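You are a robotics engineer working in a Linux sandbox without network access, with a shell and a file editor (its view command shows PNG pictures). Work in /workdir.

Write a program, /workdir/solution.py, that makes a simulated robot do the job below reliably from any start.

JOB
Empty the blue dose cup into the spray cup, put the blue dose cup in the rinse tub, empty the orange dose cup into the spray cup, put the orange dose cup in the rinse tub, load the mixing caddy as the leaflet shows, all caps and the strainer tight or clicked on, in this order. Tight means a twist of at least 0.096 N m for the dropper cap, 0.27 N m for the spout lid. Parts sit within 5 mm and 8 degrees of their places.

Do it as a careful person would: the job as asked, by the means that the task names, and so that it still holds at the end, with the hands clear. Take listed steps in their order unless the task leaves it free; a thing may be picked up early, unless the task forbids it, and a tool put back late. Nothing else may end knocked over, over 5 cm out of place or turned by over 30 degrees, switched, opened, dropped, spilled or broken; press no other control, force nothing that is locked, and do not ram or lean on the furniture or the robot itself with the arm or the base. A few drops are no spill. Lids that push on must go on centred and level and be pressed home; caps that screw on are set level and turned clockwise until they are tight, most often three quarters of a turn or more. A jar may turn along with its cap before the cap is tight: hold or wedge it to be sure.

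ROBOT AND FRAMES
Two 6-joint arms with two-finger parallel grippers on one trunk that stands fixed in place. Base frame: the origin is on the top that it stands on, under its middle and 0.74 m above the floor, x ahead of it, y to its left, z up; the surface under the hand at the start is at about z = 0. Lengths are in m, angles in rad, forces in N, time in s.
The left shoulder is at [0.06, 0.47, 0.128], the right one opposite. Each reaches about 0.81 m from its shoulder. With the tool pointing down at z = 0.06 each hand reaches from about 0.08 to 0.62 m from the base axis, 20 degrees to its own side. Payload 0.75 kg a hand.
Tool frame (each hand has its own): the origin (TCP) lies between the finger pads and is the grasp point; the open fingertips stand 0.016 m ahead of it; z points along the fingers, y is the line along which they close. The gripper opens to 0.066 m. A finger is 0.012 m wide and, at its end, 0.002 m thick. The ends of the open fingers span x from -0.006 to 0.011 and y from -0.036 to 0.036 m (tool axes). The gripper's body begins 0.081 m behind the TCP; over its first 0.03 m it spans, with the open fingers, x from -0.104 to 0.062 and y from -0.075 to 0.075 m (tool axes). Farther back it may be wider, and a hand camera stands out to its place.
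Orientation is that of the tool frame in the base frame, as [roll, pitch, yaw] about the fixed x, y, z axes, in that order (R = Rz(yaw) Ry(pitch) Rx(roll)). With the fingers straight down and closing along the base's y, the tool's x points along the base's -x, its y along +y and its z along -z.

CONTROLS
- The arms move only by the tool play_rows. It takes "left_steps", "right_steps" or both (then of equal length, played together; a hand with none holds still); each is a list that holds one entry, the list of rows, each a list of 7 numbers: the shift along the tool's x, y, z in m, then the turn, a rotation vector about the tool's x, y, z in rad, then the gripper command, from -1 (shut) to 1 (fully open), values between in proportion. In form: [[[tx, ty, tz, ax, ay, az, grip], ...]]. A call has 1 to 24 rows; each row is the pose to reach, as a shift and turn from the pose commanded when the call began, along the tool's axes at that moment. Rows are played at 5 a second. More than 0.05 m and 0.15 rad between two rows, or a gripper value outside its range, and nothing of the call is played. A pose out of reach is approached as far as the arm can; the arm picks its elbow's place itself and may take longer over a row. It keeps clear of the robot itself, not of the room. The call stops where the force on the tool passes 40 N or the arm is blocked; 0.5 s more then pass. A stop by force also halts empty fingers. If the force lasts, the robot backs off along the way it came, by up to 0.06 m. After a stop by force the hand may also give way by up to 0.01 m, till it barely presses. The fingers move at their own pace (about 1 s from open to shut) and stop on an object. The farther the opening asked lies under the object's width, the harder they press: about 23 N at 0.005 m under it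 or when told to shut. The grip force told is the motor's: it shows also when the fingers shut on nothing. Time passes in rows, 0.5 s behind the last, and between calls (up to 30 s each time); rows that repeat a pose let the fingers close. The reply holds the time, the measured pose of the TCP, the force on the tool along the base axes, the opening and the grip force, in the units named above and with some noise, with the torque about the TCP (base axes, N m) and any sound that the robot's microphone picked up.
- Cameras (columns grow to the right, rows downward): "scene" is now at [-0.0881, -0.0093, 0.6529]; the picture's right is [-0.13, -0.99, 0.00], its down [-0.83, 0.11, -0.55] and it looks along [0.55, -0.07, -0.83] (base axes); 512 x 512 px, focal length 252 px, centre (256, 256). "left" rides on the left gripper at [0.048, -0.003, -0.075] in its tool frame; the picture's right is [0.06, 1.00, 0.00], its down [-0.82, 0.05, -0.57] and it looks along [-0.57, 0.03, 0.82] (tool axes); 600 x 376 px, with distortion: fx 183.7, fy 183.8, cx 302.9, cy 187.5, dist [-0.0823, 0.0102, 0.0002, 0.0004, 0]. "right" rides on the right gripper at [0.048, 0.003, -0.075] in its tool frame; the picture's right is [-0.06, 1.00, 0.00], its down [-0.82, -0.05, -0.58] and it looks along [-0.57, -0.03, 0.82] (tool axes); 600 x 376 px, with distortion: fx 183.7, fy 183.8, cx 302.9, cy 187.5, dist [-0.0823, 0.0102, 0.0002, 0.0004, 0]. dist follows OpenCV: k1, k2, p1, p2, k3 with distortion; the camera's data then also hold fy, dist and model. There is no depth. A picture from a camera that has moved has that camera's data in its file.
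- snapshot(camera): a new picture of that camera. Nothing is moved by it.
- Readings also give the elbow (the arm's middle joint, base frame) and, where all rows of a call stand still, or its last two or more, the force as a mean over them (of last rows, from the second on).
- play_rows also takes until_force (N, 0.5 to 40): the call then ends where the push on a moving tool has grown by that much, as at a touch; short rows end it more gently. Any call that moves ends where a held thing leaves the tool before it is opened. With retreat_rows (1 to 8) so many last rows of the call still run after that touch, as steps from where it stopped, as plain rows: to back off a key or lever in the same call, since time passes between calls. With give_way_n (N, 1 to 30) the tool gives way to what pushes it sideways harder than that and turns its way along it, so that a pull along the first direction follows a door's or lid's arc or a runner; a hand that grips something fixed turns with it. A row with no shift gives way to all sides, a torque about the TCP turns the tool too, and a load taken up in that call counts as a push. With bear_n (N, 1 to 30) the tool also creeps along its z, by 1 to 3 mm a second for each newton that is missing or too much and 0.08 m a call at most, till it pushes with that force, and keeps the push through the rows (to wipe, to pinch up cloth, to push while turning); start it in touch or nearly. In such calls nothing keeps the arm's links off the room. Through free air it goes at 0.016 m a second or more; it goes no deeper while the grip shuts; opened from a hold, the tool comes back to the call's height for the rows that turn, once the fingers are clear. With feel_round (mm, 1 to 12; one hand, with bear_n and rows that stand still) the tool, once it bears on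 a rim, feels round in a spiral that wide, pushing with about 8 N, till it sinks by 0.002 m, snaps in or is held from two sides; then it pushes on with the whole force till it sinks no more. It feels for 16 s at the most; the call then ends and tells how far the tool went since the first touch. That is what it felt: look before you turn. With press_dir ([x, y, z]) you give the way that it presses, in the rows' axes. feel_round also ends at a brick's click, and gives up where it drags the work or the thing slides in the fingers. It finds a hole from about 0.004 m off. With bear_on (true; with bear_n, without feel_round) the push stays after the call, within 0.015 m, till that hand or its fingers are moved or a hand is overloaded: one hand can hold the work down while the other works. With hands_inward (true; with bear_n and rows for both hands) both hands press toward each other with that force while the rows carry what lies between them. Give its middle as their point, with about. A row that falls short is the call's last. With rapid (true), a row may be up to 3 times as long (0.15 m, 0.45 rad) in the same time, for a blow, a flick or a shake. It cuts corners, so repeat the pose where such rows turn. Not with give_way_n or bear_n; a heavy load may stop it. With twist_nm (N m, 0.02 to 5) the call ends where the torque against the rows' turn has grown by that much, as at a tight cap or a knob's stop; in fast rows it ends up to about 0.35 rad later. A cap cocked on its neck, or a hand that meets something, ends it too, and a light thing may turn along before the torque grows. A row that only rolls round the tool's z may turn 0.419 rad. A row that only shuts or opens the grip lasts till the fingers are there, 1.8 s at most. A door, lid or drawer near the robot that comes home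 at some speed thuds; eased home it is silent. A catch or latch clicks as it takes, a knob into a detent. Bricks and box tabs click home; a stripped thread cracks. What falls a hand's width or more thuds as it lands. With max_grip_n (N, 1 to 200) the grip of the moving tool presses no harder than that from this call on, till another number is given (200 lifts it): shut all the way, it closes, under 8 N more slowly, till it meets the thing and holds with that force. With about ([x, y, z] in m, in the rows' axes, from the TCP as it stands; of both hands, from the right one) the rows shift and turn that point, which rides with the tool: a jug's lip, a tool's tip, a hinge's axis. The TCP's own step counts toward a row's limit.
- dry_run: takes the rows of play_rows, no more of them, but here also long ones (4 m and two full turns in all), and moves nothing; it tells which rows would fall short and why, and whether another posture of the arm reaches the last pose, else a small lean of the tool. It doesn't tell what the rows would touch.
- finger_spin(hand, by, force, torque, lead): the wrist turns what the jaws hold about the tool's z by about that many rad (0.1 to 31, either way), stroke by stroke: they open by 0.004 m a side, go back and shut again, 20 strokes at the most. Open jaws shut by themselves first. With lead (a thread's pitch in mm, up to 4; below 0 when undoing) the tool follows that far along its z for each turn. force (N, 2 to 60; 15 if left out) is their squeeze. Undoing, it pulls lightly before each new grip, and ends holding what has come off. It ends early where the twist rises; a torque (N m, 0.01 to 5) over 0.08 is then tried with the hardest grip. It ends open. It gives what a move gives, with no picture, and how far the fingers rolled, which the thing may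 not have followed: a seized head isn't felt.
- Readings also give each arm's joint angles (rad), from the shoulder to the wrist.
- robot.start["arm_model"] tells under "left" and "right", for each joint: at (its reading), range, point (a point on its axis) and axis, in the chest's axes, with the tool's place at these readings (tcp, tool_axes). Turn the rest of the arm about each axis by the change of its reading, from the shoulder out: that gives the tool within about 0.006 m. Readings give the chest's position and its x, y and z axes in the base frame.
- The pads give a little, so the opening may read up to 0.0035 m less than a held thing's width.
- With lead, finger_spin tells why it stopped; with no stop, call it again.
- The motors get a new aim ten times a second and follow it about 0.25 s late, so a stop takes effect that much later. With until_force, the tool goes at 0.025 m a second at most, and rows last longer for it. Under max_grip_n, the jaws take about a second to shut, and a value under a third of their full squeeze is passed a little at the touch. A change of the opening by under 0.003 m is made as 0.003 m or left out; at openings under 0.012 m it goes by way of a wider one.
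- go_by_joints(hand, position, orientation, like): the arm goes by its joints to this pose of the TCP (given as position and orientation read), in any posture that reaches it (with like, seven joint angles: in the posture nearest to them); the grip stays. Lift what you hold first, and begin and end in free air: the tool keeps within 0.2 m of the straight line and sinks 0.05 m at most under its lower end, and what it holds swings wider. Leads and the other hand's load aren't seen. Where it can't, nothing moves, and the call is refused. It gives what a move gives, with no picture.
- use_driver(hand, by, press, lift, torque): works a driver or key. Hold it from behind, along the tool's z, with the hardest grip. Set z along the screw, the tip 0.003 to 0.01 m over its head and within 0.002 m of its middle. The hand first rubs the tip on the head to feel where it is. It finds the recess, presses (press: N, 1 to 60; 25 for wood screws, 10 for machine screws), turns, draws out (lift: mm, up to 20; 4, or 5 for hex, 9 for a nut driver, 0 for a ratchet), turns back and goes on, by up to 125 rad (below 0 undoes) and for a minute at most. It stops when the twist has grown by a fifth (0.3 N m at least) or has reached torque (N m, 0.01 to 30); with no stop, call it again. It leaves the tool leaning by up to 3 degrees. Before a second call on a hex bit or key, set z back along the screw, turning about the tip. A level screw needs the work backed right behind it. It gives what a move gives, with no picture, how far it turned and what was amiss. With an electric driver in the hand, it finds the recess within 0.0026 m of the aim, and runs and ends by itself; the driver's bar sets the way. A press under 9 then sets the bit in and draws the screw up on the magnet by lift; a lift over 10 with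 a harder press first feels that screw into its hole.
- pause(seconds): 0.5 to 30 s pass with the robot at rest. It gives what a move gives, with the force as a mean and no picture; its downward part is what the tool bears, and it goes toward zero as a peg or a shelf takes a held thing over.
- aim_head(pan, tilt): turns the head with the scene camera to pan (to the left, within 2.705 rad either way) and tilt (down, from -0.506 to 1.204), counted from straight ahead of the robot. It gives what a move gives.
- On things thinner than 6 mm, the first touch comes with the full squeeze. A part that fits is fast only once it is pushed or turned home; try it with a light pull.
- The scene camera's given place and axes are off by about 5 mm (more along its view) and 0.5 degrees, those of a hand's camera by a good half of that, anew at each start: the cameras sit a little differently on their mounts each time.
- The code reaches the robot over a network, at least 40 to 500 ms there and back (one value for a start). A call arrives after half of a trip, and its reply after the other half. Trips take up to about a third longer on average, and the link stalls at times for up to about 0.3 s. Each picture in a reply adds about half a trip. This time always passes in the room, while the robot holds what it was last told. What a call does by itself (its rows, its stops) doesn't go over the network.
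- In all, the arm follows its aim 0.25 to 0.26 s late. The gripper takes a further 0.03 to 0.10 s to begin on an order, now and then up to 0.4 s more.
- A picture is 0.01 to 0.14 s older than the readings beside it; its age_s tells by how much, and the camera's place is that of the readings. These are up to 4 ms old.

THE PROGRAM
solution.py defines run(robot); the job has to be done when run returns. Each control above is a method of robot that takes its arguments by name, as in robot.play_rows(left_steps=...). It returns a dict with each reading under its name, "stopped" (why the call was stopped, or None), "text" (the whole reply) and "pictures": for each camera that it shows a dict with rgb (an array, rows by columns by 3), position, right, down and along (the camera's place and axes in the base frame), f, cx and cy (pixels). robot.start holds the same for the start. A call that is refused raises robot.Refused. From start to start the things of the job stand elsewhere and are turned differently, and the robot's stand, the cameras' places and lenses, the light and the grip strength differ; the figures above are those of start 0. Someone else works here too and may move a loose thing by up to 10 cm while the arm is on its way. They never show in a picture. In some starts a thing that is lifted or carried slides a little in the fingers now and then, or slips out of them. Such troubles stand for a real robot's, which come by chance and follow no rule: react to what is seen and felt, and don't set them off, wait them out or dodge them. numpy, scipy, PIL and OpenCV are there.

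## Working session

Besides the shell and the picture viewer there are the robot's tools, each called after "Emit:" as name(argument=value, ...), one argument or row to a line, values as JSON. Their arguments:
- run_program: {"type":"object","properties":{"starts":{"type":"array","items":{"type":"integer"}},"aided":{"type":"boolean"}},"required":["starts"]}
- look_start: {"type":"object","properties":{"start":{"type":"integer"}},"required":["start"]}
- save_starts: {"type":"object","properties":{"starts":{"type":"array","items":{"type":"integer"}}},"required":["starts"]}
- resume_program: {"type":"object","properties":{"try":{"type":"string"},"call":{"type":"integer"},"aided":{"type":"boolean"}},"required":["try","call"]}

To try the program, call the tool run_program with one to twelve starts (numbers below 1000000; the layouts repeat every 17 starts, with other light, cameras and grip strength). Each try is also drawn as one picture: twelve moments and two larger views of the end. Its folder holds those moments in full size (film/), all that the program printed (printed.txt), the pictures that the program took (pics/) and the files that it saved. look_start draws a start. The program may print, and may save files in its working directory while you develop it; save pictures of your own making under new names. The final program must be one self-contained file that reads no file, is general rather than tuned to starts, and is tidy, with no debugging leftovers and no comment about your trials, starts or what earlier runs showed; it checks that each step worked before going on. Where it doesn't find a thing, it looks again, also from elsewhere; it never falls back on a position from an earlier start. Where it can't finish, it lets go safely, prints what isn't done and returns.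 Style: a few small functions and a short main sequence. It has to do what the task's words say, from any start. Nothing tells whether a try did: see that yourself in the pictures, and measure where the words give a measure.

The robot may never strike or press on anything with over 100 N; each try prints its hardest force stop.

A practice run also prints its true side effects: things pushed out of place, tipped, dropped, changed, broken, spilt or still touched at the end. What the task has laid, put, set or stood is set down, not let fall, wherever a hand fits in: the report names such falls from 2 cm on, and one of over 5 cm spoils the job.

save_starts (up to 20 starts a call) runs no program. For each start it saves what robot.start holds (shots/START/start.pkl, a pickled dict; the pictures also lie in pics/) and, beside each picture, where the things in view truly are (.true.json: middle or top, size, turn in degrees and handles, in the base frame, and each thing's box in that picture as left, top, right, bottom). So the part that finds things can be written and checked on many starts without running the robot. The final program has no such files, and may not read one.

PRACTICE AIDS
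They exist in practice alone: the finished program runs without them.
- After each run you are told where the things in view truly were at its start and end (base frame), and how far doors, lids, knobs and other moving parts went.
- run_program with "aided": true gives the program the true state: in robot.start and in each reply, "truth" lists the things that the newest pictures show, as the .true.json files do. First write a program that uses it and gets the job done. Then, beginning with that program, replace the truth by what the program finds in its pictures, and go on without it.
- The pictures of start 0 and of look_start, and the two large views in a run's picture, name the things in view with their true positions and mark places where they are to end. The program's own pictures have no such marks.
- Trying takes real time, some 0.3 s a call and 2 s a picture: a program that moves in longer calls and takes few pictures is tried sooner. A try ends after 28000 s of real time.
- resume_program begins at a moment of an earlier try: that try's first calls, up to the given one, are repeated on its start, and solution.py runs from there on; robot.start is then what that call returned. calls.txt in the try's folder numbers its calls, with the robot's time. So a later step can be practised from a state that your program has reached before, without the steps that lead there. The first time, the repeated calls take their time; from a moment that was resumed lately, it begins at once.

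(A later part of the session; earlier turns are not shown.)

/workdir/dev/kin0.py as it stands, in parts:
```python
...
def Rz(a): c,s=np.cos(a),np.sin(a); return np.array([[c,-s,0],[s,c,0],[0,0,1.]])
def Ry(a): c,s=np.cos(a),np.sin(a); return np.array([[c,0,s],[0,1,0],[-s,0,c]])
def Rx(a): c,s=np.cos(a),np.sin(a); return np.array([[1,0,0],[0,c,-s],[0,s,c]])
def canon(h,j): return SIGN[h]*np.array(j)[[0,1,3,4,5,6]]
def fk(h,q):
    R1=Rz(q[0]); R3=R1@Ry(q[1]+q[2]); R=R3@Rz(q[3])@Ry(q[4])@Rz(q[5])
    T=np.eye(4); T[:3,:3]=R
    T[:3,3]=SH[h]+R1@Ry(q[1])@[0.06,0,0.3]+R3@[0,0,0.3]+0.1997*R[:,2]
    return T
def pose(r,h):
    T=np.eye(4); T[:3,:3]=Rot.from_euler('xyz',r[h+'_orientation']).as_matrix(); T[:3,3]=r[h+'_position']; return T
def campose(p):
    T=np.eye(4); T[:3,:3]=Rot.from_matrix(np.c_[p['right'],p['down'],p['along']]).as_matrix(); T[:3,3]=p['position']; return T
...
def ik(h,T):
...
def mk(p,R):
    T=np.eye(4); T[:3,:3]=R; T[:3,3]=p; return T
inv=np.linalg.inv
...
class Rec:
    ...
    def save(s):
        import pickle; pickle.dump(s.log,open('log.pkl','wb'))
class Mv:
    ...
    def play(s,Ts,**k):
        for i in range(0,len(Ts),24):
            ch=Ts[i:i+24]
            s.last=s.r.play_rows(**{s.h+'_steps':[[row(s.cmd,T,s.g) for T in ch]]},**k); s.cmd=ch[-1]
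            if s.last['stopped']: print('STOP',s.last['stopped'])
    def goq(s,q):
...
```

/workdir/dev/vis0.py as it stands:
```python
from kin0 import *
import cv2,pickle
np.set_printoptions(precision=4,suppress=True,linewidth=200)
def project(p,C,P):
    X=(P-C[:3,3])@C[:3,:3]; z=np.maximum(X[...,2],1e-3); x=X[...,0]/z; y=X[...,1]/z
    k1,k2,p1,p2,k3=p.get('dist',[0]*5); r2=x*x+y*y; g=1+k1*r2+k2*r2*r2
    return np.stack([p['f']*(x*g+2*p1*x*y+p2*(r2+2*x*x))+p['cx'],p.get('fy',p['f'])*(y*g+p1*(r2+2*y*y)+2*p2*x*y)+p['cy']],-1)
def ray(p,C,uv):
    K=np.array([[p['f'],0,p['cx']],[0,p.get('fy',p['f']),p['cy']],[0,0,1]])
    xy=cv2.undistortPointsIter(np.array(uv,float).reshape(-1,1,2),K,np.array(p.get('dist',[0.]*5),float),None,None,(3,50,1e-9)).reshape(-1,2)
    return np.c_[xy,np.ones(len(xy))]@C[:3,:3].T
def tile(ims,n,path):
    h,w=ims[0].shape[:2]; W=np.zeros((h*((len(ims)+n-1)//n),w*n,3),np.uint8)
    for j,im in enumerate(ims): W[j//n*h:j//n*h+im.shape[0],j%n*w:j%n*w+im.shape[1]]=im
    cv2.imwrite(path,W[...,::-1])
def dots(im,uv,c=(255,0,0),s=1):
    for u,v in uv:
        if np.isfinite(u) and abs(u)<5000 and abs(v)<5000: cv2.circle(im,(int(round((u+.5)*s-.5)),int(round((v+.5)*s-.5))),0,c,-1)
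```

View /workdir/view/a.png

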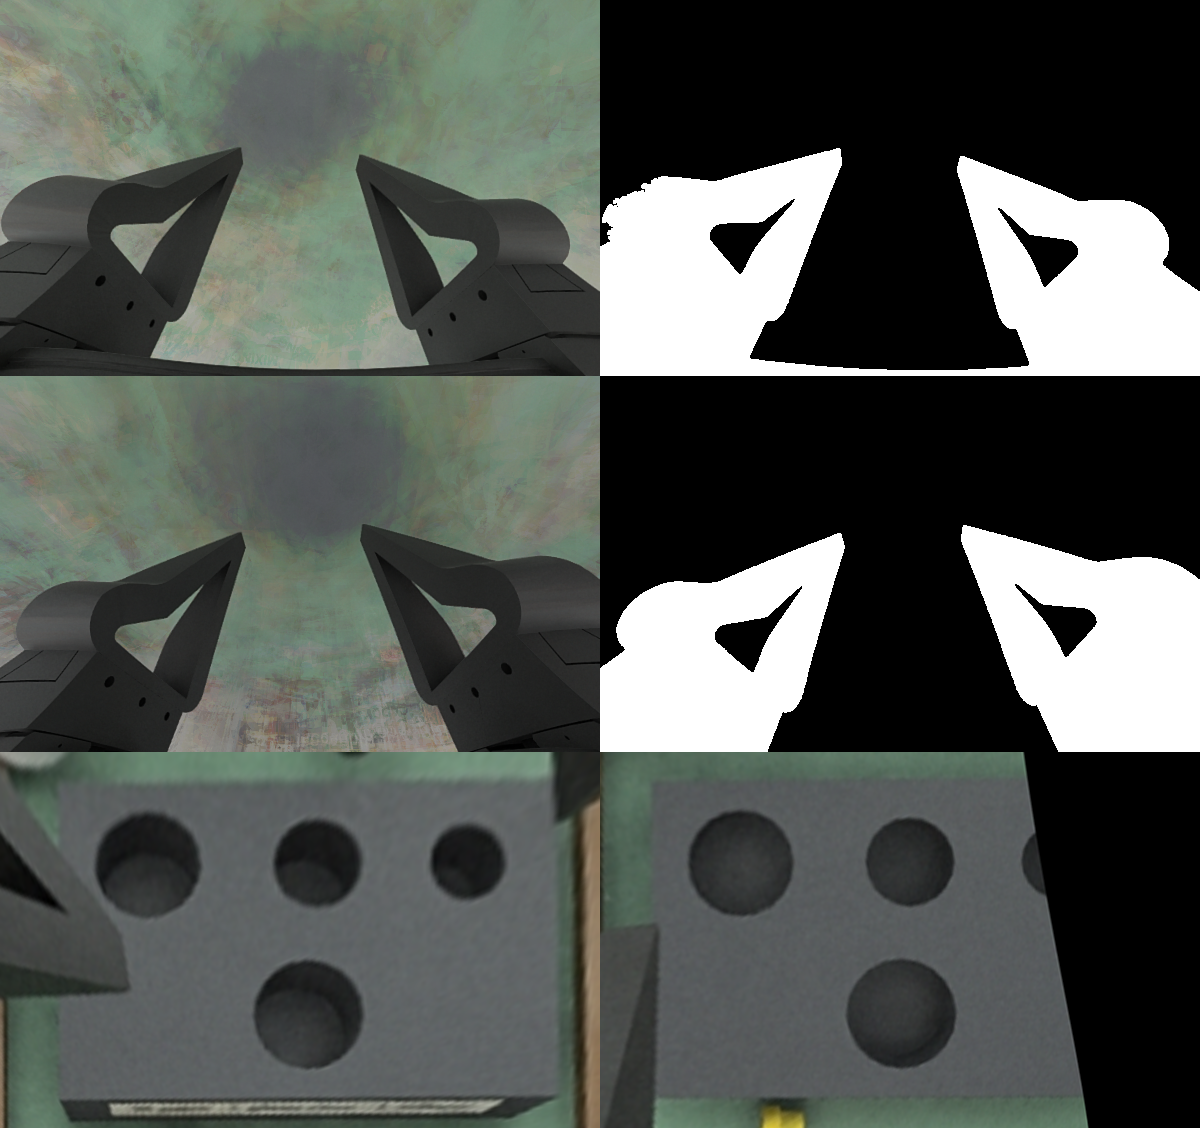

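```bash
cd /workdir/dev; cat > cad0.py <<'EOF'
from vis0 import *
from scipy.optimize import least_squares
from scipy.ndimage import gaussian_filter1d
HOLES=np.array([[.038,.080,.026],[.038,-.005,.022],[.038,-.08,.0187],[-.038,0,.027]])
def model(H=HOLES):
    P=[];N=[];I=[]
    cs=np.array([[-.08,-.125,.032],[.08,-.125,.032],[.08,.125,.032],[-.08,.125,.032]])
    for i in range(4):
        a,b=cs[i],cs[(i+1)%4]; L=np.linalg.norm(b-a); n=int(L/.004); t=(np.arange(n)[:,None]+.5)/n
        P.append(a+(b-a)*t); N.append(np.tile(np.cross((b-a)/L,[0,0,1]),(n,1))); I+=[i]*n
    for j,(x,y,r) in enumerate(H):
        a=np.arange(40)*2*np.pi/40; d=np.c_[np.cos(a),np.sin(a),0*a]
        P.append([x,y,.032]+r*d); N.append(-d); I+=[4+j]*40
    return np.vstack(P),np.vstack(N),np.array(I)
def delta(x): return mk(x[:3],Rot.from_rotvec(x[3:6]).as_matrix())
def measure(p,C,P,N,R,mask,top):
    im=p['rgb'].astype(np.float32)
    uv=project(p,C,P); t=project(p,C,P+1e-4*np.cross([0,0,1],N))-uv; t/=np.linalg.norm(t,axis=1)[:,None]+1e-12
    n=np.c_[t[:,1],-t[:,0]]; n*=np.sign(((project(p,C,P+1e-4*N)-uv)*n).sum(1))[:,None]
    s=np.arange(-R-4,R+4.01,.5)
    prof=0
    for k in(-1,0,1):
        g=(uv[:,None]+s[None,:,None]*n[:,None]+k*t[:,None]).astype(np.float32)
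        prof=prof+cv2.remap(im,g[...,0],g[...,1],cv2.INTER_CUBIC)/3
    bad=cv2.remap(mask,g[...,0],g[...,1],cv2.INTER_NEAREST,borderValue=1)>0
    prof=(prof/255)**2.2
    L=np.log(prof+.004)
    G=np.linalg.norm(gaussian_filter1d(prof,1.2,axis=1,order=1),axis=2)
    GL=np.linalg.norm(gaussian_filter1d(L,1.2,axis=1,order=1),axis=2)
    dis=np.linalg.norm(L-np.log((top/255)**2.2+.004),axis=2)
    sim=np.exp(-(dis/.45)**2)
    sc=np.minimum(GL,.1)*np.roll(sim,5,1)*(1-np.roll(sim,-3,1))
    G=np.linalg.norm(gaussian_filter1d(prof**(1/2.2),1.2,axis=1,order=1),axis=2)
    pk=(G>=np.roll(G,1,1))&(G>=np.roll(G,-1,1))&(np.abs(s)<=R)&~bad&~np.roll(bad,5,1)&~np.roll(bad,-3,1)
    sc=sc*pk*np.exp(-.5*(s/R)**2); j=np.clip(sc.argmax(1),1,len(s)-2); i=np.arange(len(j))
    a,b,c=G[i,j-1],G[i,j],G[i,j+1]; off=s[j]+.25*(a-c)/(a-2*b+c-1e-9)
    Z=((P-C[:3,3])@C[:3,:3]); vis=(Z[:,2]>.03)&(np.hypot(Z[:,0],Z[:,1])<2.6*Z[:,2])
    return uv+off[:,None]*n,n,(sc[i,j]>.015)&vis
def fit(p,mask,W,H=HOLES):
    P,N,I=model(H); P=P@W[:3,:3].T+W[:3,3]; N=N@W[:3,:3].T; C0=campose(p); C=C0; x=np.zeros(6)
    for R in(25,18,12,8,5,3,2,2):
        uv=project(p,C,(P-.012*N)[I<4]).round().astype(int); ok=(uv[:,0]>=0)&(uv[:,0]<600)&(uv[:,1]>=0)&(uv[:,1]<376); uv=uv[ok]; uv=uv[mask[uv[:,1],uv[:,0]]==0]
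        uv2=project(p,C,(P-.008*N)[I>=4]).round().astype(int); ok=(uv2[:,0]>=0)&(uv2[:,0]<600)&(uv2[:,1]>=0)&(uv2[:,1]<376); uv2=uv2[ok]; uv=np.vstack([uv,uv2[mask[uv2[:,1],uv2[:,0]]==0]])
        top=np.median(p['rgb'][uv[:,1],uv[:,0]],axis=0)
        m,n,ok=measure(p,C,P,N,R,mask,top)
        f=lambda x:np.r_[((project(p,C0@delta(x),P[ok])-m[ok])*n[ok]).sum(1),x/np.r_[[.02]*3,[.06]*3]*R/4]
        o=least_squares(f,x,loss='cauchy',f_scale=R/5,x_scale=.01); x=o.x; C=C0@delta(x)
    return C,m,n,ok,o.fun[:-6]
if __name__=='__main__':
    log=pickle.load(open('../runs/003_start0/log.pkl','rb'))
    S=[(k['camera'],r['pictures'][k['camera']],log[i+1][2]) for i,(n,k,r) in enumerate(log[:-1]) if n=='snapshot']
    W=mk([.336,-.1,0],np.eye(3)); D=[]; ims=[]
    for h,p,r in S:
        mask=cv2.dilate(np.load(f'mask_{h}.npy'),np.ones((3,3)))
        C,m,n,ok,res=fit(p,mask,W); D.append(dict(h=h,p={k:v for k,v in p.items() if k!='rgb'},r=r,C=C,m=m,n=n,ok=ok,res=res))
        C0=campose(p); E=Rot.from_matrix(C[:3,:3]@C0[:3,:3].T).as_rotvec(degrees=True)
        T=pose(r,h); T2=C@inv(C0)@T
        print(h[0],ok.sum(),round(np.median(np.abs(res)),2),canon(h,r[h+'_joint angles']).round(2),(1000*(T2-T)[:3,3]).round(1),E.round(1))
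    pickle.dump(D,open('D.pkl','wb'))
EOF
python3 cad0.py
```

```text
l 343 0.15 [-1.04 -0.09  1.94 -0.33  0.39  2.27] [1.4 1.3 5.1] [ 1.1 -0.4  0.1]
l 361 0.13 [-1.12  0.38  1.03  0.11  1.49 -1.19] [0.  3.5 1.5] [ 0.   0.2 -0.5]
l 351 0.12 [-1.04 -0.16  1.88 -0.23  0.86 -0.3 ] [-0.1  4.3  0.6] [ 0.2 -0.2 -0.1]
l 328 0.16 [-1.31  0.3   1.48  0.39  0.84  2.81] [-0.6  0.2  1.3] [ 0.6 -0.3 -0.1]
l 335 0.11 [-1.04  0.13  1.65 -0.18  0.73  0.92] [3.  4.4 1.7] [ 0.3 -0.1 -0.2]
l 300 0.17 [-1.19  0.48  0.94 -0.    1.74 -1.6 ] [-1.   1.5  3.1] [ 0.2  0.1 -0.4]
l 346 0.13 [-1.26  0.15  1.62  0.07  0.84 -0.53] [-0.1  4.8  0. ] [ 0.4 -0.3 -0.2]
l 299 0.12 [-1.28  0.15  1.67  0.08  0.73 -2.7 ] [-2.2  1.4  2.2] [ 0.5 -0.4 -0.1]
l 324 0.14 [-1.33  0.59  0.88  0.45  1.34  1.99] [ 0.9 -1.   2.2] [ 0.8 -0.1 -0.3]
l 307 0.11 [-1.25  0.55  0.78 -0.    1.88  1.03] [ 4.  -0.8  3.7] [ 0.7  0.3 -0.4]
l 322 0.09 [-0.98  0.01  1.67 -0.05  0.97  2.99] [-0.2 -0.8  4.2] [ 0.6 -0.2 -0.2]
l 283 0.14 [-1.02  0.67  0.57 -0.17  1.68 -2.95] [-0.6 -0.9  3.1] [ 0.2 -0.4 -0.3]
l 329 0.11 [-0.86  0.27  1.29 -0.32  1.13 -1.42] [-1.4  1.7  3.4] [ 0.4 -0.1 -0.1]
l 292 0.11 [-0.97  0.36  1.08 -0.21  1.5  -2.08] [-2.1  0.4  4.1] [ 0.2 -0.3 -0.2]
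l 245 0.15 [-1.07  0.7   0.48  0.24  1.68 -2.74] [-4.8 -1.3  1.9] [ 0.4 -1.  -0.3]
l 325 0.12 [-1.28  0.07  1.71  0.2   0.66  2.98] [-0.2  2.   2.1] [ 0.3 -0.2 -0.2]
l 283 0.14 [-0.97  0.56  1.05 -0.49  1.14  2.67] [3.9 0.6 3.3] [ 0.2 -0.1 -0.3]
l 251 0.1 [-1.18  0.2   1.3   0.03  1.59 -1.29] [-1.6  1.9  2.9] [ 0.3 -0.1 -0.4]
l 346 0.13 [-0.89  0.04  1.72 -0.57  0.78 -2.72] [-0.9 -0.   5.7] [ 0.8 -0.5  0.2]
l 345 0.12 [-0.87  0.5   1.09 -0.49  1.23 -1.96] [-0.8  2.3  3.1] [-0.1 -0.4 -0.1]
l 329 0.12 [-1.34  0.19  1.48  0.29  0.92 -1.39] [-3.1  2.2 -1.1] [ 0.9 -0.7 -0.2]
l 320 0.11 [-1.2   0.11  1.48 -0.09  1.32  0.95] [4.4 2.6 1.8] [ 0.2  0.2 -0.4]
l 328 0.12 [-0.9   0.4   1.08 -0.41  1.22 -0.24] [-0.3  3.   1.8] [ 0.4 -0.3 -0.1]
l 333 0.13 [-1.04  0.04  1.66 -0.19  1.01  0.66] [2.8 4.  1.5] [ 0.2 -0.  -0.2]
l 319 0.13 [-0.86  0.19  1.58 -0.83  1.02 -2.46] [-0.2  1.   5.1] [ 0.5 -0.7  0.2]
l 298 0.13 [-1.04  0.53  0.89 -0.    1.74 -1.05] [-1.2  2.1  4. ] [ 0.3  0.  -0.3]
l 300 0.17 [-1.21  0.64  0.68  0.13  1.62  2.83] [-1.  -1.2  2.2] [ 0.4 -0.5 -0.4]
l 322 0.15 [-1.35  0.62  0.83  0.15  1.46 -2.48] [-2.5  0.5  0.8] [ 0.3 -0.4 -0.4]
l 335 0.13 [-1.29  0.33  1.25  0.12  1.13 -1.47] [-2.4  3.8  0.7] [ 0.3 -0.4 -0.3]
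l 314 0.21 [-1.11  0.61  0.91 -0.21  1.21 -0.36] [0.9 4.1 0.2] [ 0.3 -0.2 -0.2]
r 319 0.13 [ 0.74 -0.13  1.68 -0.01  1.54  0.56] [-5.7  8.3  4.8] [ 2.3 -1.7 -2.8]
r 364 0.14 [ 1.    0.48  0.88 -0.    1.79  2.3 ] [-2.1  8.7  4.1] [ 2.2 -0.8 -2.5]
r 315 0.21 [ 0.88  0.24  1.44  0.    1.51 -2.05] [-1.6  5.6  2.8] [ 2.1 -0.6 -2.8]
r 277 0.18 [ 1.    0.52  0.75 -0.    1.88 -1.48] [-3.1  4.4  3.1] [ 2.6 -0.3 -2.5]
r 322 0.11 [ 0.71 -0.08  1.79  0.12  1.03 -1.18] [-2.3  2.1  4.6] [ 3.2 -0.1 -2.4]
r 307 0.15 [ 1.    0.46  0.91 -0.01  1.8   3.03] [-1.7  7.9  3. ] [ 2.  -0.9 -2.5]
r 305 0.16 [ 0.99  0.23  1.41 -0.13  1.34  0.06] [-5.4  6.8  3.8] [ 3.3 -0.5 -2.3]
r 300 0.12 [ 1.19 -0.01  1.66 -0.    1.52 -0.51] [-6.9  6.1  4.2] [ 3.   0.1 -2.6]
r 280 0.15 [ 0.78 -0.    1.71 -0.    1.46  0.66] [-4.8  8.3  3.8] [ 2.2 -1.6 -2.9]
r 327 0.16 [ 0.83  0.34  1.24 -0.    1.58 -2.02] [-1.2  5.   3. ] [ 2.1 -0.6 -2.6]
r 349 0.17 [ 0.94  0.33  1.13 -0.02  1.66  1.07] [-4.1  8.1  3.4] [ 2.8 -1.1 -2.6]
r 288 0.13 [ 1.18  0.03  1.5  -0.    1.65 -0.28] [-5.3  6.2  4.8] [ 3.   0.3 -2.5]
r 334 0.14 [ 1.12  0.16  1.48 -0.06  1.34  0.3 ] [-5.9  7.3  5.2] [ 3.4  0.1 -2.5]
r 267 0.19 [ 0.96  0.13  1.54  0.19  1.25 -2.6 ] [-0.2  6.5  5.4] [ 1.9  0.3 -2.9]
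r 290 0.19 [0.9  0.11 1.57 0.2  1.25 2.74] [-0.1  7.   6. ] [ 2.  -0.3 -3.1]
r 298 0.14 [0.97 0.59 0.66 0.13 2.02 2.95] [-2.3  8.1  2.2] [ 1.7 -1.  -2.7]
r 313 0.11 [0.77 0.33 1.17 0.   1.69 2.96] [-0.7  6.3  3.1] [ 1.8 -1.5 -2.6]
r 299 0.16 [0.87 0.45 1.06 0.   1.66 2.48] [-1.4  8.2  2.7] [ 1.9 -1.3 -2.6]
r 321 0.14 [0.89 0.18 1.36 0.   1.63 1.75] [-3.4  8.6  2.6] [ 2.3 -1.6 -2.7]
r 328 0.14 [ 0.94 -0.34  2.04  0.08  1.09 -0.89] [-3.2  3.8  5.7] [ 3.3  0.6 -2.4]
r 321 0.16 [ 0.9   0.4   1.04 -0.03  1.77 -0.75] [-3.4  4.1  2.1] [ 2.9 -0.6 -2.5]
r 314 0.18 [0.83 0.26 1.3  0.1  1.77 1.12] [-2.5  8.   2. ] [ 2.1 -1.4 -2.9]
r 340 0.09 [ 0.44 -0.34  2.27  0.7   0.81 -0.64] [-2.1 -0.8  5.2] [ 1.9 -0.3 -3.6]
r 335 0.17 [ 0.82  0.07  1.61 -0.01  1.49 -2.37] [-1.2  5.8  2.7] [ 2.  -0.8 -2.7]
r 345 0.14 [0.67 0.06 1.58 0.   1.54 0.57] [-4.5  7.4  4.9] [ 1.8 -2.  -2.8]
r 324 0.17 [ 0.98  0.17  1.48 -0.05  1.43 -2.22] [-2.3  5.6  3.5] [ 2.6 -0.4 -2.6]
r 357 0.2 [ 0.86  0.18  1.37 -0.01  1.61 -2.34] [-1.5  5.1  2.8] [ 2.2 -0.8 -2.6]
r 316 0.15 [ 0.68 -0.03  1.93  0.64  0.9   2.85] [2.1 2.3 5.4] [ 1.1  0.  -3.5]
r 343 0.11 [ 1.17 -0.39  2.03 -0.24  1.3   1.78] [-7.9  9.7  4.6] [ 3.2 -0.6 -2. ]
r 249 0.21 [ 1.05  0.36  1.21 -0.    1.59 -1.01] [-3.5  6.5  4. ] [ 2.4  0.  -2.7]/workdir/dev/cad0.py:26: RuntimeWarning: invalid value encountered in power
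  prof=(prof/255)**2.2
```

```bash
cd /workdir/dev; cat > a3.py <<'EOF'
from cad0 import *
D=pickle.load(open('D.pkl','rb'))
log=pickle.load(open('../runs/003_start0/log.pkl','rb'))
W=np.array([.336,-.1,0])
P,N,I=model(); P=P+W
# per-picture consistency of readings
for h in('left','right'):
    Ms=np.array([inv(pose(d['r'],h))@campose(d['p']) for d in D if d['h']==h])
    print(h,Ms[:,:3,3].mean(0),Ms[:,:3,3].std(0),Rot.from_matrix(Ms[:,:3,:3]).as_euler('xyz',degrees=True).mean(0))
    E=np.array([row(fk(h,canon(h,d['r'][h+'_joint angles'])),pose(d['r'],h),0)[:6] for d in D if d['h']==h]); print(E.mean(0)*1000,E.std(0)*1000)
def grav(h,q):
    a2=q[1]+A1; a3=q[1]+q[2]; z=(Rz(-q[0])@fk(h,q)[:3,:3])[:,2]
    ax4=np.array([np.sin(a3),0,np.cos(a3)]); ax5=Ry(a3)@Rz(q[3])@[0,1,0]; t=np.cross(z,[0,0,-1])
    return np.sin(a2),np.sin(a3),t[1],t@ax4,t@ax5
for h in('left','right'):
    Dh=[d for d in D if d['h']==h]
    M=mk([.0477,-.0028 if h=='left' else .0028,-.0748],Rot.from_euler('xyz',[-35.1,0,86.6 if h=='left' else 93.4],degrees=True).as_matrix())
    Ms=np.array([inv(pose(d['r'],h))@campose(d['p']) for d in Dh]); M=mk(Ms[:,:3,3].mean(0),Rot.from_matrix(Ms[:,:3,:3]).mean().as_matrix())
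    for d in Dh:
        q=canon(h,d['r'][h+'_joint angles']); d['q']=min(ik(h,campose(d['p'])@inv(M)),key=lambda x:np.abs(x-q).sum()); d['g']=grav(h,d['q'])
    def cam(d,x,mode):
        q=d['q']+x[:6]; g=d['g']
        if mode>=1: q=q+np.array([0,x[12]*(g[0]*.55+g[1]*.35+g[2]*.1),x[13]*(g[1]*.75+.25*g[2]),x[14]*g[3],x[15]*g[4],0])
        T=fk(h,q)
        if mode>=2: T=mk(SH[h],np.eye(3))@delta(x[16:22])@mk(-SH[h],np.eye(3))@T
        return T@M@delta(x[6:12])
    for mode in(0,1,2):
        def f(x):
            return np.concatenate([((project(d['p'],cam(d,x,mode),P[d['ok']])-d['m'][d['ok']])*d['n'][d['ok']]).sum(1) for d in Dh]+[x/.05])
        o=least_squares(f,np.zeros(22),loss='cauchy',f_scale=.5,x_scale=.01)
        print(h,mode,'med',np.median(np.abs(o.fun)).round(3),(o.x*1000).round(1))
        E=np.array([row(cam(d,o.x,mode)@inv(M),d['C']@inv(M),0)[:6] for d in Dh]); print('   resid',(E.std(0)*1000).round(2))
    dq=np.array([min(ik(h,d['C']@inv(M@delta(o.x[6:12]))) or [d['q']],key=lambda x:np.abs(x-d['q']).sum())-d['q'] for d in Dh])
    print(dq.mean(0)*1000,dq.std(0)*1000)
EOF
python3 a3.py
```

```text
left [ 0.0476 -0.0026 -0.0747] [0.0008 0.0007 0.0003] [-35.0788  -0.0041  86.5496]
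[-0.1857  0.0955 -0.213  -0.0191 -1.1197 -0.9125] [0.4481 0.3429 0.295  1.0253 1.0308 1.1639]
right [ 0.0476  0.0028 -0.0748] [0.0003 0.0004 0.0002] [-35.0972   0.0164  93.4083]
[-0.126  -0.0122 -0.1325  0.2565 -0.942   0.8451] [0.3629 0.3623 0.3015 1.0415 1.0754 0.913 ]
left 0 med 0.216 [ 5.5 -0.4  4.4 -4.2 -1.5  5.3  2.5  0.1 -3.9 -1.7 -5.1  2.6  0.   0.   0.   0.   0.   0.   0.   0.   0.   0. ]
   resid [0.98 1.63 0.65 7.15 4.2  1.82]
left 1 med 0.211 [ 5.5  4.1  0.7 -4.2 -0.8  5.3  2.6  0.7 -4.9 -1.8 -5.2  2.5 -1.4  1.8 -4.6 -2.8  0.   0.   0.   0.   0.   0. ]
   resid [0.94 1.65 0.62 7.05 4.07 1.63]
left 2 med 0.158 [ 1.5 -8.5 10.2 -5.2 -3.4  4.3  2.6  0.1 -3.8 -1.4 -5.   1.6  2.7 -2.  -1.3  0.1  1.2 -0.3  2.1  9.3 -4.   1.5]
   resid [0.82 0.99 0.48 4.28 3.27 1.42]
[ 0.4612  1.6542 -1.7194  6.3189  4.0308 -1.6856] [ 3.9386  8.4465 16.7372 11.6081 11.2921 12.3729]
right 0 med 0.412 [  6.5 -16.8  14.7  15.2 -40.5  31.8   1.8  -1.9  -1.2  -6.7  -5.6  14.9   0.    0.    0.    0.    0.    0.    0.    0.    0.    0. ]
   resid [1.48 0.85 1.5  4.17 3.13 2.28]
right 1 med 0.36 [  9.1 -28.5  28.1  12.5 -43.4  33.6   1.3  -2.1  -0.5  -5.7  -4.4  16.7  12.4 -11.8   7.   -3.3   0.    0.    0.    0.    0.    0. ]
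   resid [1.43 0.83 1.2  4.64 3.06 1.37]
right 2 med 0.192 [ -2.8  -1.7   1.8   8.8 -37.8  23.6   1.4  -1.3  -2.3  -6.9  -5.3  16.9  -2.9  -8.6  -1.7   1.4  -9.1   0.9  -0.5   1.    4.4  -2.8]
   resid [0.54 0.61 0.75 3.52 2.48 1.14]
[ 10.441  -17.9262  18.5764  11.2425 -42.6422  38.56  ] [ 5.2738  7.2398 13.0554  4.6334 12.2556  9.0764]
```

```bash
cd /workdir; cat > solution.py <<'EOF'
import sys; sys.path.insert(0,'/workdir/dev')
from kin0 import *
g=np.linspace(0,1,5)
PTS=np.array([[x,y,z] for x in(-.01,.015) for y in(-.04,.04) for z in (.016,-.01)]+[[x,y,-.045] for x in(-.025,.025) for y in(-.075,-.04,.04,.075)]+[[-.104+.166*x,-.075+.15*y,z] for x in g for y in g for z in(-.075,-.12)]+[[x,y,z] for x in(-.04,.04) for y in(-.04,.04) for z in (-.16,-.22)])
def run(robot):
    R=Rec(robot); rng=np.random.default_rng(1)
    th=[t for t in robot.start['truth'] if 'tilt' in t and 'board' not in t['name']]
    cy=[t for t in th if t['name']=='mixing caddy'][0]['centre'][1]
    def ok(h,q,mg=.03):
        T=fk(h,q); P=PTS@T[:3,:3].T+T[:3,3]
        if P[:,2].min()<0.062: return False
        if ((P[:,0]>.5)&(np.abs(P[:,1]-cy)<.21)&(P[:,2]<.34)).any() or P[:,0].max()>.66: return False
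        if (np.hypot(P[:,0],P[:,1])<.1).any() or ((np.hypot(P[:,0]-.03,np.abs(P[:,1])-.47)<.16)&(P[:,2]<.25)).any(): return False
        for t in th:
            if t['name']!='mixing caddy' and ((np.hypot(*(P[:,:2]-t['centre'][:2]).T)<t['size'][0]/2+mg)&(P[:,2]<t['foot_top_z'][1]+mg)).any(): return False
        return True
    M={h:Mv(R,h) for h in ('left','right')}; home=np.array([0,-.337,1.585,0,1.9,0])
    for h in M: M[h].goq(home)
    CM=mk([.048,0,-.075],Rot.from_euler('xyz',[-35,0,90],degrees=True).as_matrix())
    for k,t in enumerate(th):
        if t['name']=='mixing caddy': continue
        c=np.array(t['centre']); h='left' if c[1]>-.05 else 'right'; m=M[h]
        for el0 in (.35,.7,1.2):
            best=None
            for it in range(2500):
                el=el0+rng.uniform(-.15,.15)+it/8000; az=rng.uniform(-np.pi,np.pi); d=rng.uniform(.11,.25)+t['size'][2]*.3
                v=np.array([np.cos(el)*np.cos(az),np.cos(el)*np.sin(az),np.sin(el)]); z=-v
                x=np.cross(z,[0,0,1]); x/=np.linalg.norm(x); Rc=np.c_[x,np.cross(z,x),z]@Rz(rng.choice([0,np.pi])+rng.uniform(-.5,.5))@Rx(-rng.uniform(.15,.55))
                T=mk(c+d*v,Rc)@inv(CM); sc=d+.2*abs(el-el0)
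                if best is not None and sc>best[0]: continue
                for q in ik(h,T):
                    if q[4]>.15 and abs(q[3])<2 and ok(h,q) and all(ok(h,home+(q-home)*s) for s in np.linspace(0,1,25)): best=(sc,q,el,d)
            if best is None: continue
            m.goq(best[1]); R.pause(seconds=.5); R.snapshot(camera=h); R.log.append(('tag',{},dict(k=k,t=t))); print(t['name'],best[2:]); m.goq(home)
    # gripper seen by the other hand
    def go(h,T): M[h].goq([q for q in ik(h,T) if q[4]>-.3 and abs(q[3])<2][0])
    go('left',mk([.25,.14,.3],Rz(-1.3)@Ry(np.pi-1.0)))
    for yaw in(0,.8,1.57,2.4,3.0):
        go('right',mk([.3,-.06,.27],Rz(1)@Ry(np.pi)@Rz(yaw-1.4))); R.pause(seconds=.5); R.snapshot(camera='left'); R.log.append(('tag',{},dict(k=-1,t=None)))
    for w in (.6,.2,-.2,-.6,-1):
        for h in M:
            M[h].g=w; M[h].play([M[h].cmd]*4); R.snapshot(camera=h); R.log.append(('tag',{},dict(k=-2,t=None)))
    R.save()
EOF
```

```text
(no output)
```

Emit:
run_program(
  starts=[0],
  aided=true,
)

```text
start 0: the program ran to its end; ended at 480 s after 204 calls; force stops 0; side effects: none; picture: runs/004_start0/film.png
truly, at the start (base frame, m): blue dose cup middle [0.354, 0.075, 0.03], turned -21.0 degrees; spray cup middle [0.48, 0.043, 0.045], turned 119.0 degrees; rinse tub inside top [0.322, 0.349, 0.004], turned -71.0 degrees; orange dose cup middle [0.566, 0.284, 0.022], turned -128.0 degrees; mixing caddy middle [0.336, -0.1, 0.016], turned -90.0 degrees; reducer dropper middle [0.458, -0.338, 0.082], turned 135.0 degrees; gloss dropper middle [0.333, -0.378, 0.067], turned -90.0 degrees; paint dropper middle [0.266, -0.489, 0.049], turned -98.0 degrees; dropper cap middle [0.509, -0.433, 0.01], turned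 20.0 degrees; dropper cap middle [0.245, -0.295, 0.018], turned 90.0 degrees; dropper cap middle [0.475, -0.137, 0.01], turned -108.0 degrees; spout lid middle [0.194, 0.203, 0.022], turned -176.0 degrees; paint strainer middle [0.234, -0.04, 0.007], turned -22.0 degrees; dust cap middle [0.565, 0.18, 0.014], turned -24.0 degrees; cup board middle [0.336, 0.15, 0.004], turned -90.0 degrees; polishing cloth middle [0.338, -0.624, 0.017], its own corners [[0.346, -0.633, 0.001], [0.391, -0.539, 0.001], [0.364, -0.552, 0.034], [0.264, -0.756, 0.001]], 26% lying open
truly, at the end (base frame, m): blue dose cup middle [0.354, 0.075, 0.03], turned -21.0 degrees; spray cup middle [0.48, 0.043, 0.045], turned 119.0 degrees; rinse tub inside top [0.322, 0.349, 0.004], turned -71.0 degrees; orange dose cup middle [0.566, 0.284, 0.022], turned -128.0 degrees; mixing caddy middle [0.336, -0.1, 0.016], turned -90.0 degrees; reducer dropper middle [0.458, -0.338, 0.082], turned 135.0 degrees; gloss dropper middle [0.333, -0.378, 0.067], turned -90.0 degrees; paint dropper middle [0.266, -0.489, 0.049], turned -98.0 degrees; dropper cap middle [0.509, -0.433, 0.01], turned 20.0 degrees; dropper cap middle [0.245, -0.295, 0.018], turned 90.0 degrees; dropper cap middle [0.475, -0.137, 0.01], turned -108.0 degrees; spout lid middle [0.194, 0.203, 0.022], turned -176.0 degrees; paint strainer middle [0.234, -0.04, 0.007], turned -22.0 degrees; dust cap middle [0.565, 0.18, 0.014], turned -24.0 degrees; cup board middle [0.336, 0.15, 0.004], turned -90.0 degrees; rinse tub middle [0.322, 0.349, 0.011], turned -71.0 degrees
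blue dose cup (0.42842242159614946, 0.15105905418805127)
blue dose cup (0.7052179424019438, 0.1405639897318686)
blue dose cup (1.188121426318522, 0.14877058024515538)
spray cup (0.3653256136263, 0.16516064911760325)
spray cup (0.8927044055127517, 0.16477746783911762)
spray cup (1.1959662791538825, 0.17504755208574002)
orange dose cup (0.5172290801058572, 0.15090253090779412)
orange dose cup (0.6755029225314663, 0.1438852843301305)
orange dose cup (1.1820231174395084, 0.14203422152128434)
reducer dropper (0.315216380150764, 0.17129880789551857)
reducer dropper (0.6887484732659135, 0.20464374436546756)
reducer dropper (1.1708833693020717, 0.20027725980999678)
gloss dropper (0.4515067668454439, 0.15582154655330668)
gloss dropper (0.7140486363798901, 0.17760403776249284)
gloss dropper (1.1982920064288627, 0.1805588201149901)
paint dropper (0.36657844761909275, 0.16187615007931183)
paint dropper (0.6854770586222825, 0.17381941707111626)
paint dropper (1.15224803017712, 0.14569598525027017)
dropper cap (0.5646365703490678, 0.1704248752454489)
dropper cap (0.7704100190685217, 0.15625015898825959)
dropper cap (1.0987220234764277, 0.14607341508811625)
dropper cap (0.4454337570261285, 0.16204146477393722)
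dropper cap (0.7739417481367505, 0.1553200866271936)
dropper cap (1.1863948430084592, 0.14884869975032994)
dropper cap (0.536657452512716, 0.2520945693940239)
dropper cap (0.6629607781524529, 0.25493911307065487)
dropper cap (1.0995841371355592, 0.19696144495333287)
spout lid (0.41103555425645094, 0.16633105093780365)
spout lid (0.7301655437104829, 0.15821820746605636)
spout lid (1.2089457924727491, 0.14843262475373892)
paint strainer (0.6366530708011396, 0.16852450367527785)
paint strainer (0.7320209308099486, 0.16468603495004405)
paint strainer (1.1936752660689651, 0.1514368646220036)
dust cap (0.44155389938503475, 0.1745453717235462)
dust cap (0.6839561954502648, 0.16167730505545577)
dust cap (1.308540311364577, 0.14463292052153917)
```

```bash
cd /workdir/dev; cat > a4.py <<'EOF'
from vis0 import *
log=pickle.load(open('../runs/004_start0/log.pkl','rb'))
S=[(log[i-1][1]['camera'],log[i-1][2]['pictures'][log[i-1][1]['camera']],log[i-2][2],r) for i,(n,k,r) in enumerate(log) if n=='tag']
def virt(p,C,c,half,n=320):
    z=c-C[:3,3]; d=np.linalg.norm(z); z/=d; x=np.cross(z,[0,0,1]); x/=np.linalg.norm(x); y=np.cross(z,x)
    g=np.linspace(-half,half,n); P=c+g[None,:,None]*x+g[:,None,None]*y
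    uv=project(p,C,P).astype(np.float32); return cv2.remap(p['rgb'],uv[...,0],uv[...,1],cv2.INTER_CUBIC)
if __name__=='__main__':
    ims=[virt(p,campose(p),np.array(t['t']['centre']),max(t['t']['size'])*.6+.014) for h,p,r,t in S if t['k']>=0]
    tile(ims[:18],6,'../view/a.png'); tile(ims[18:],6,'../view/b.png')
    tile([p['rgb'] for h,p,r,t in S if t['k']==-1]+[p['rgb'] for h,p,r,t in S if t['k']==-2][1::2][:4],3,'../view/c.png')
EOF
python3 a4.py
```

```text
(no output)
```

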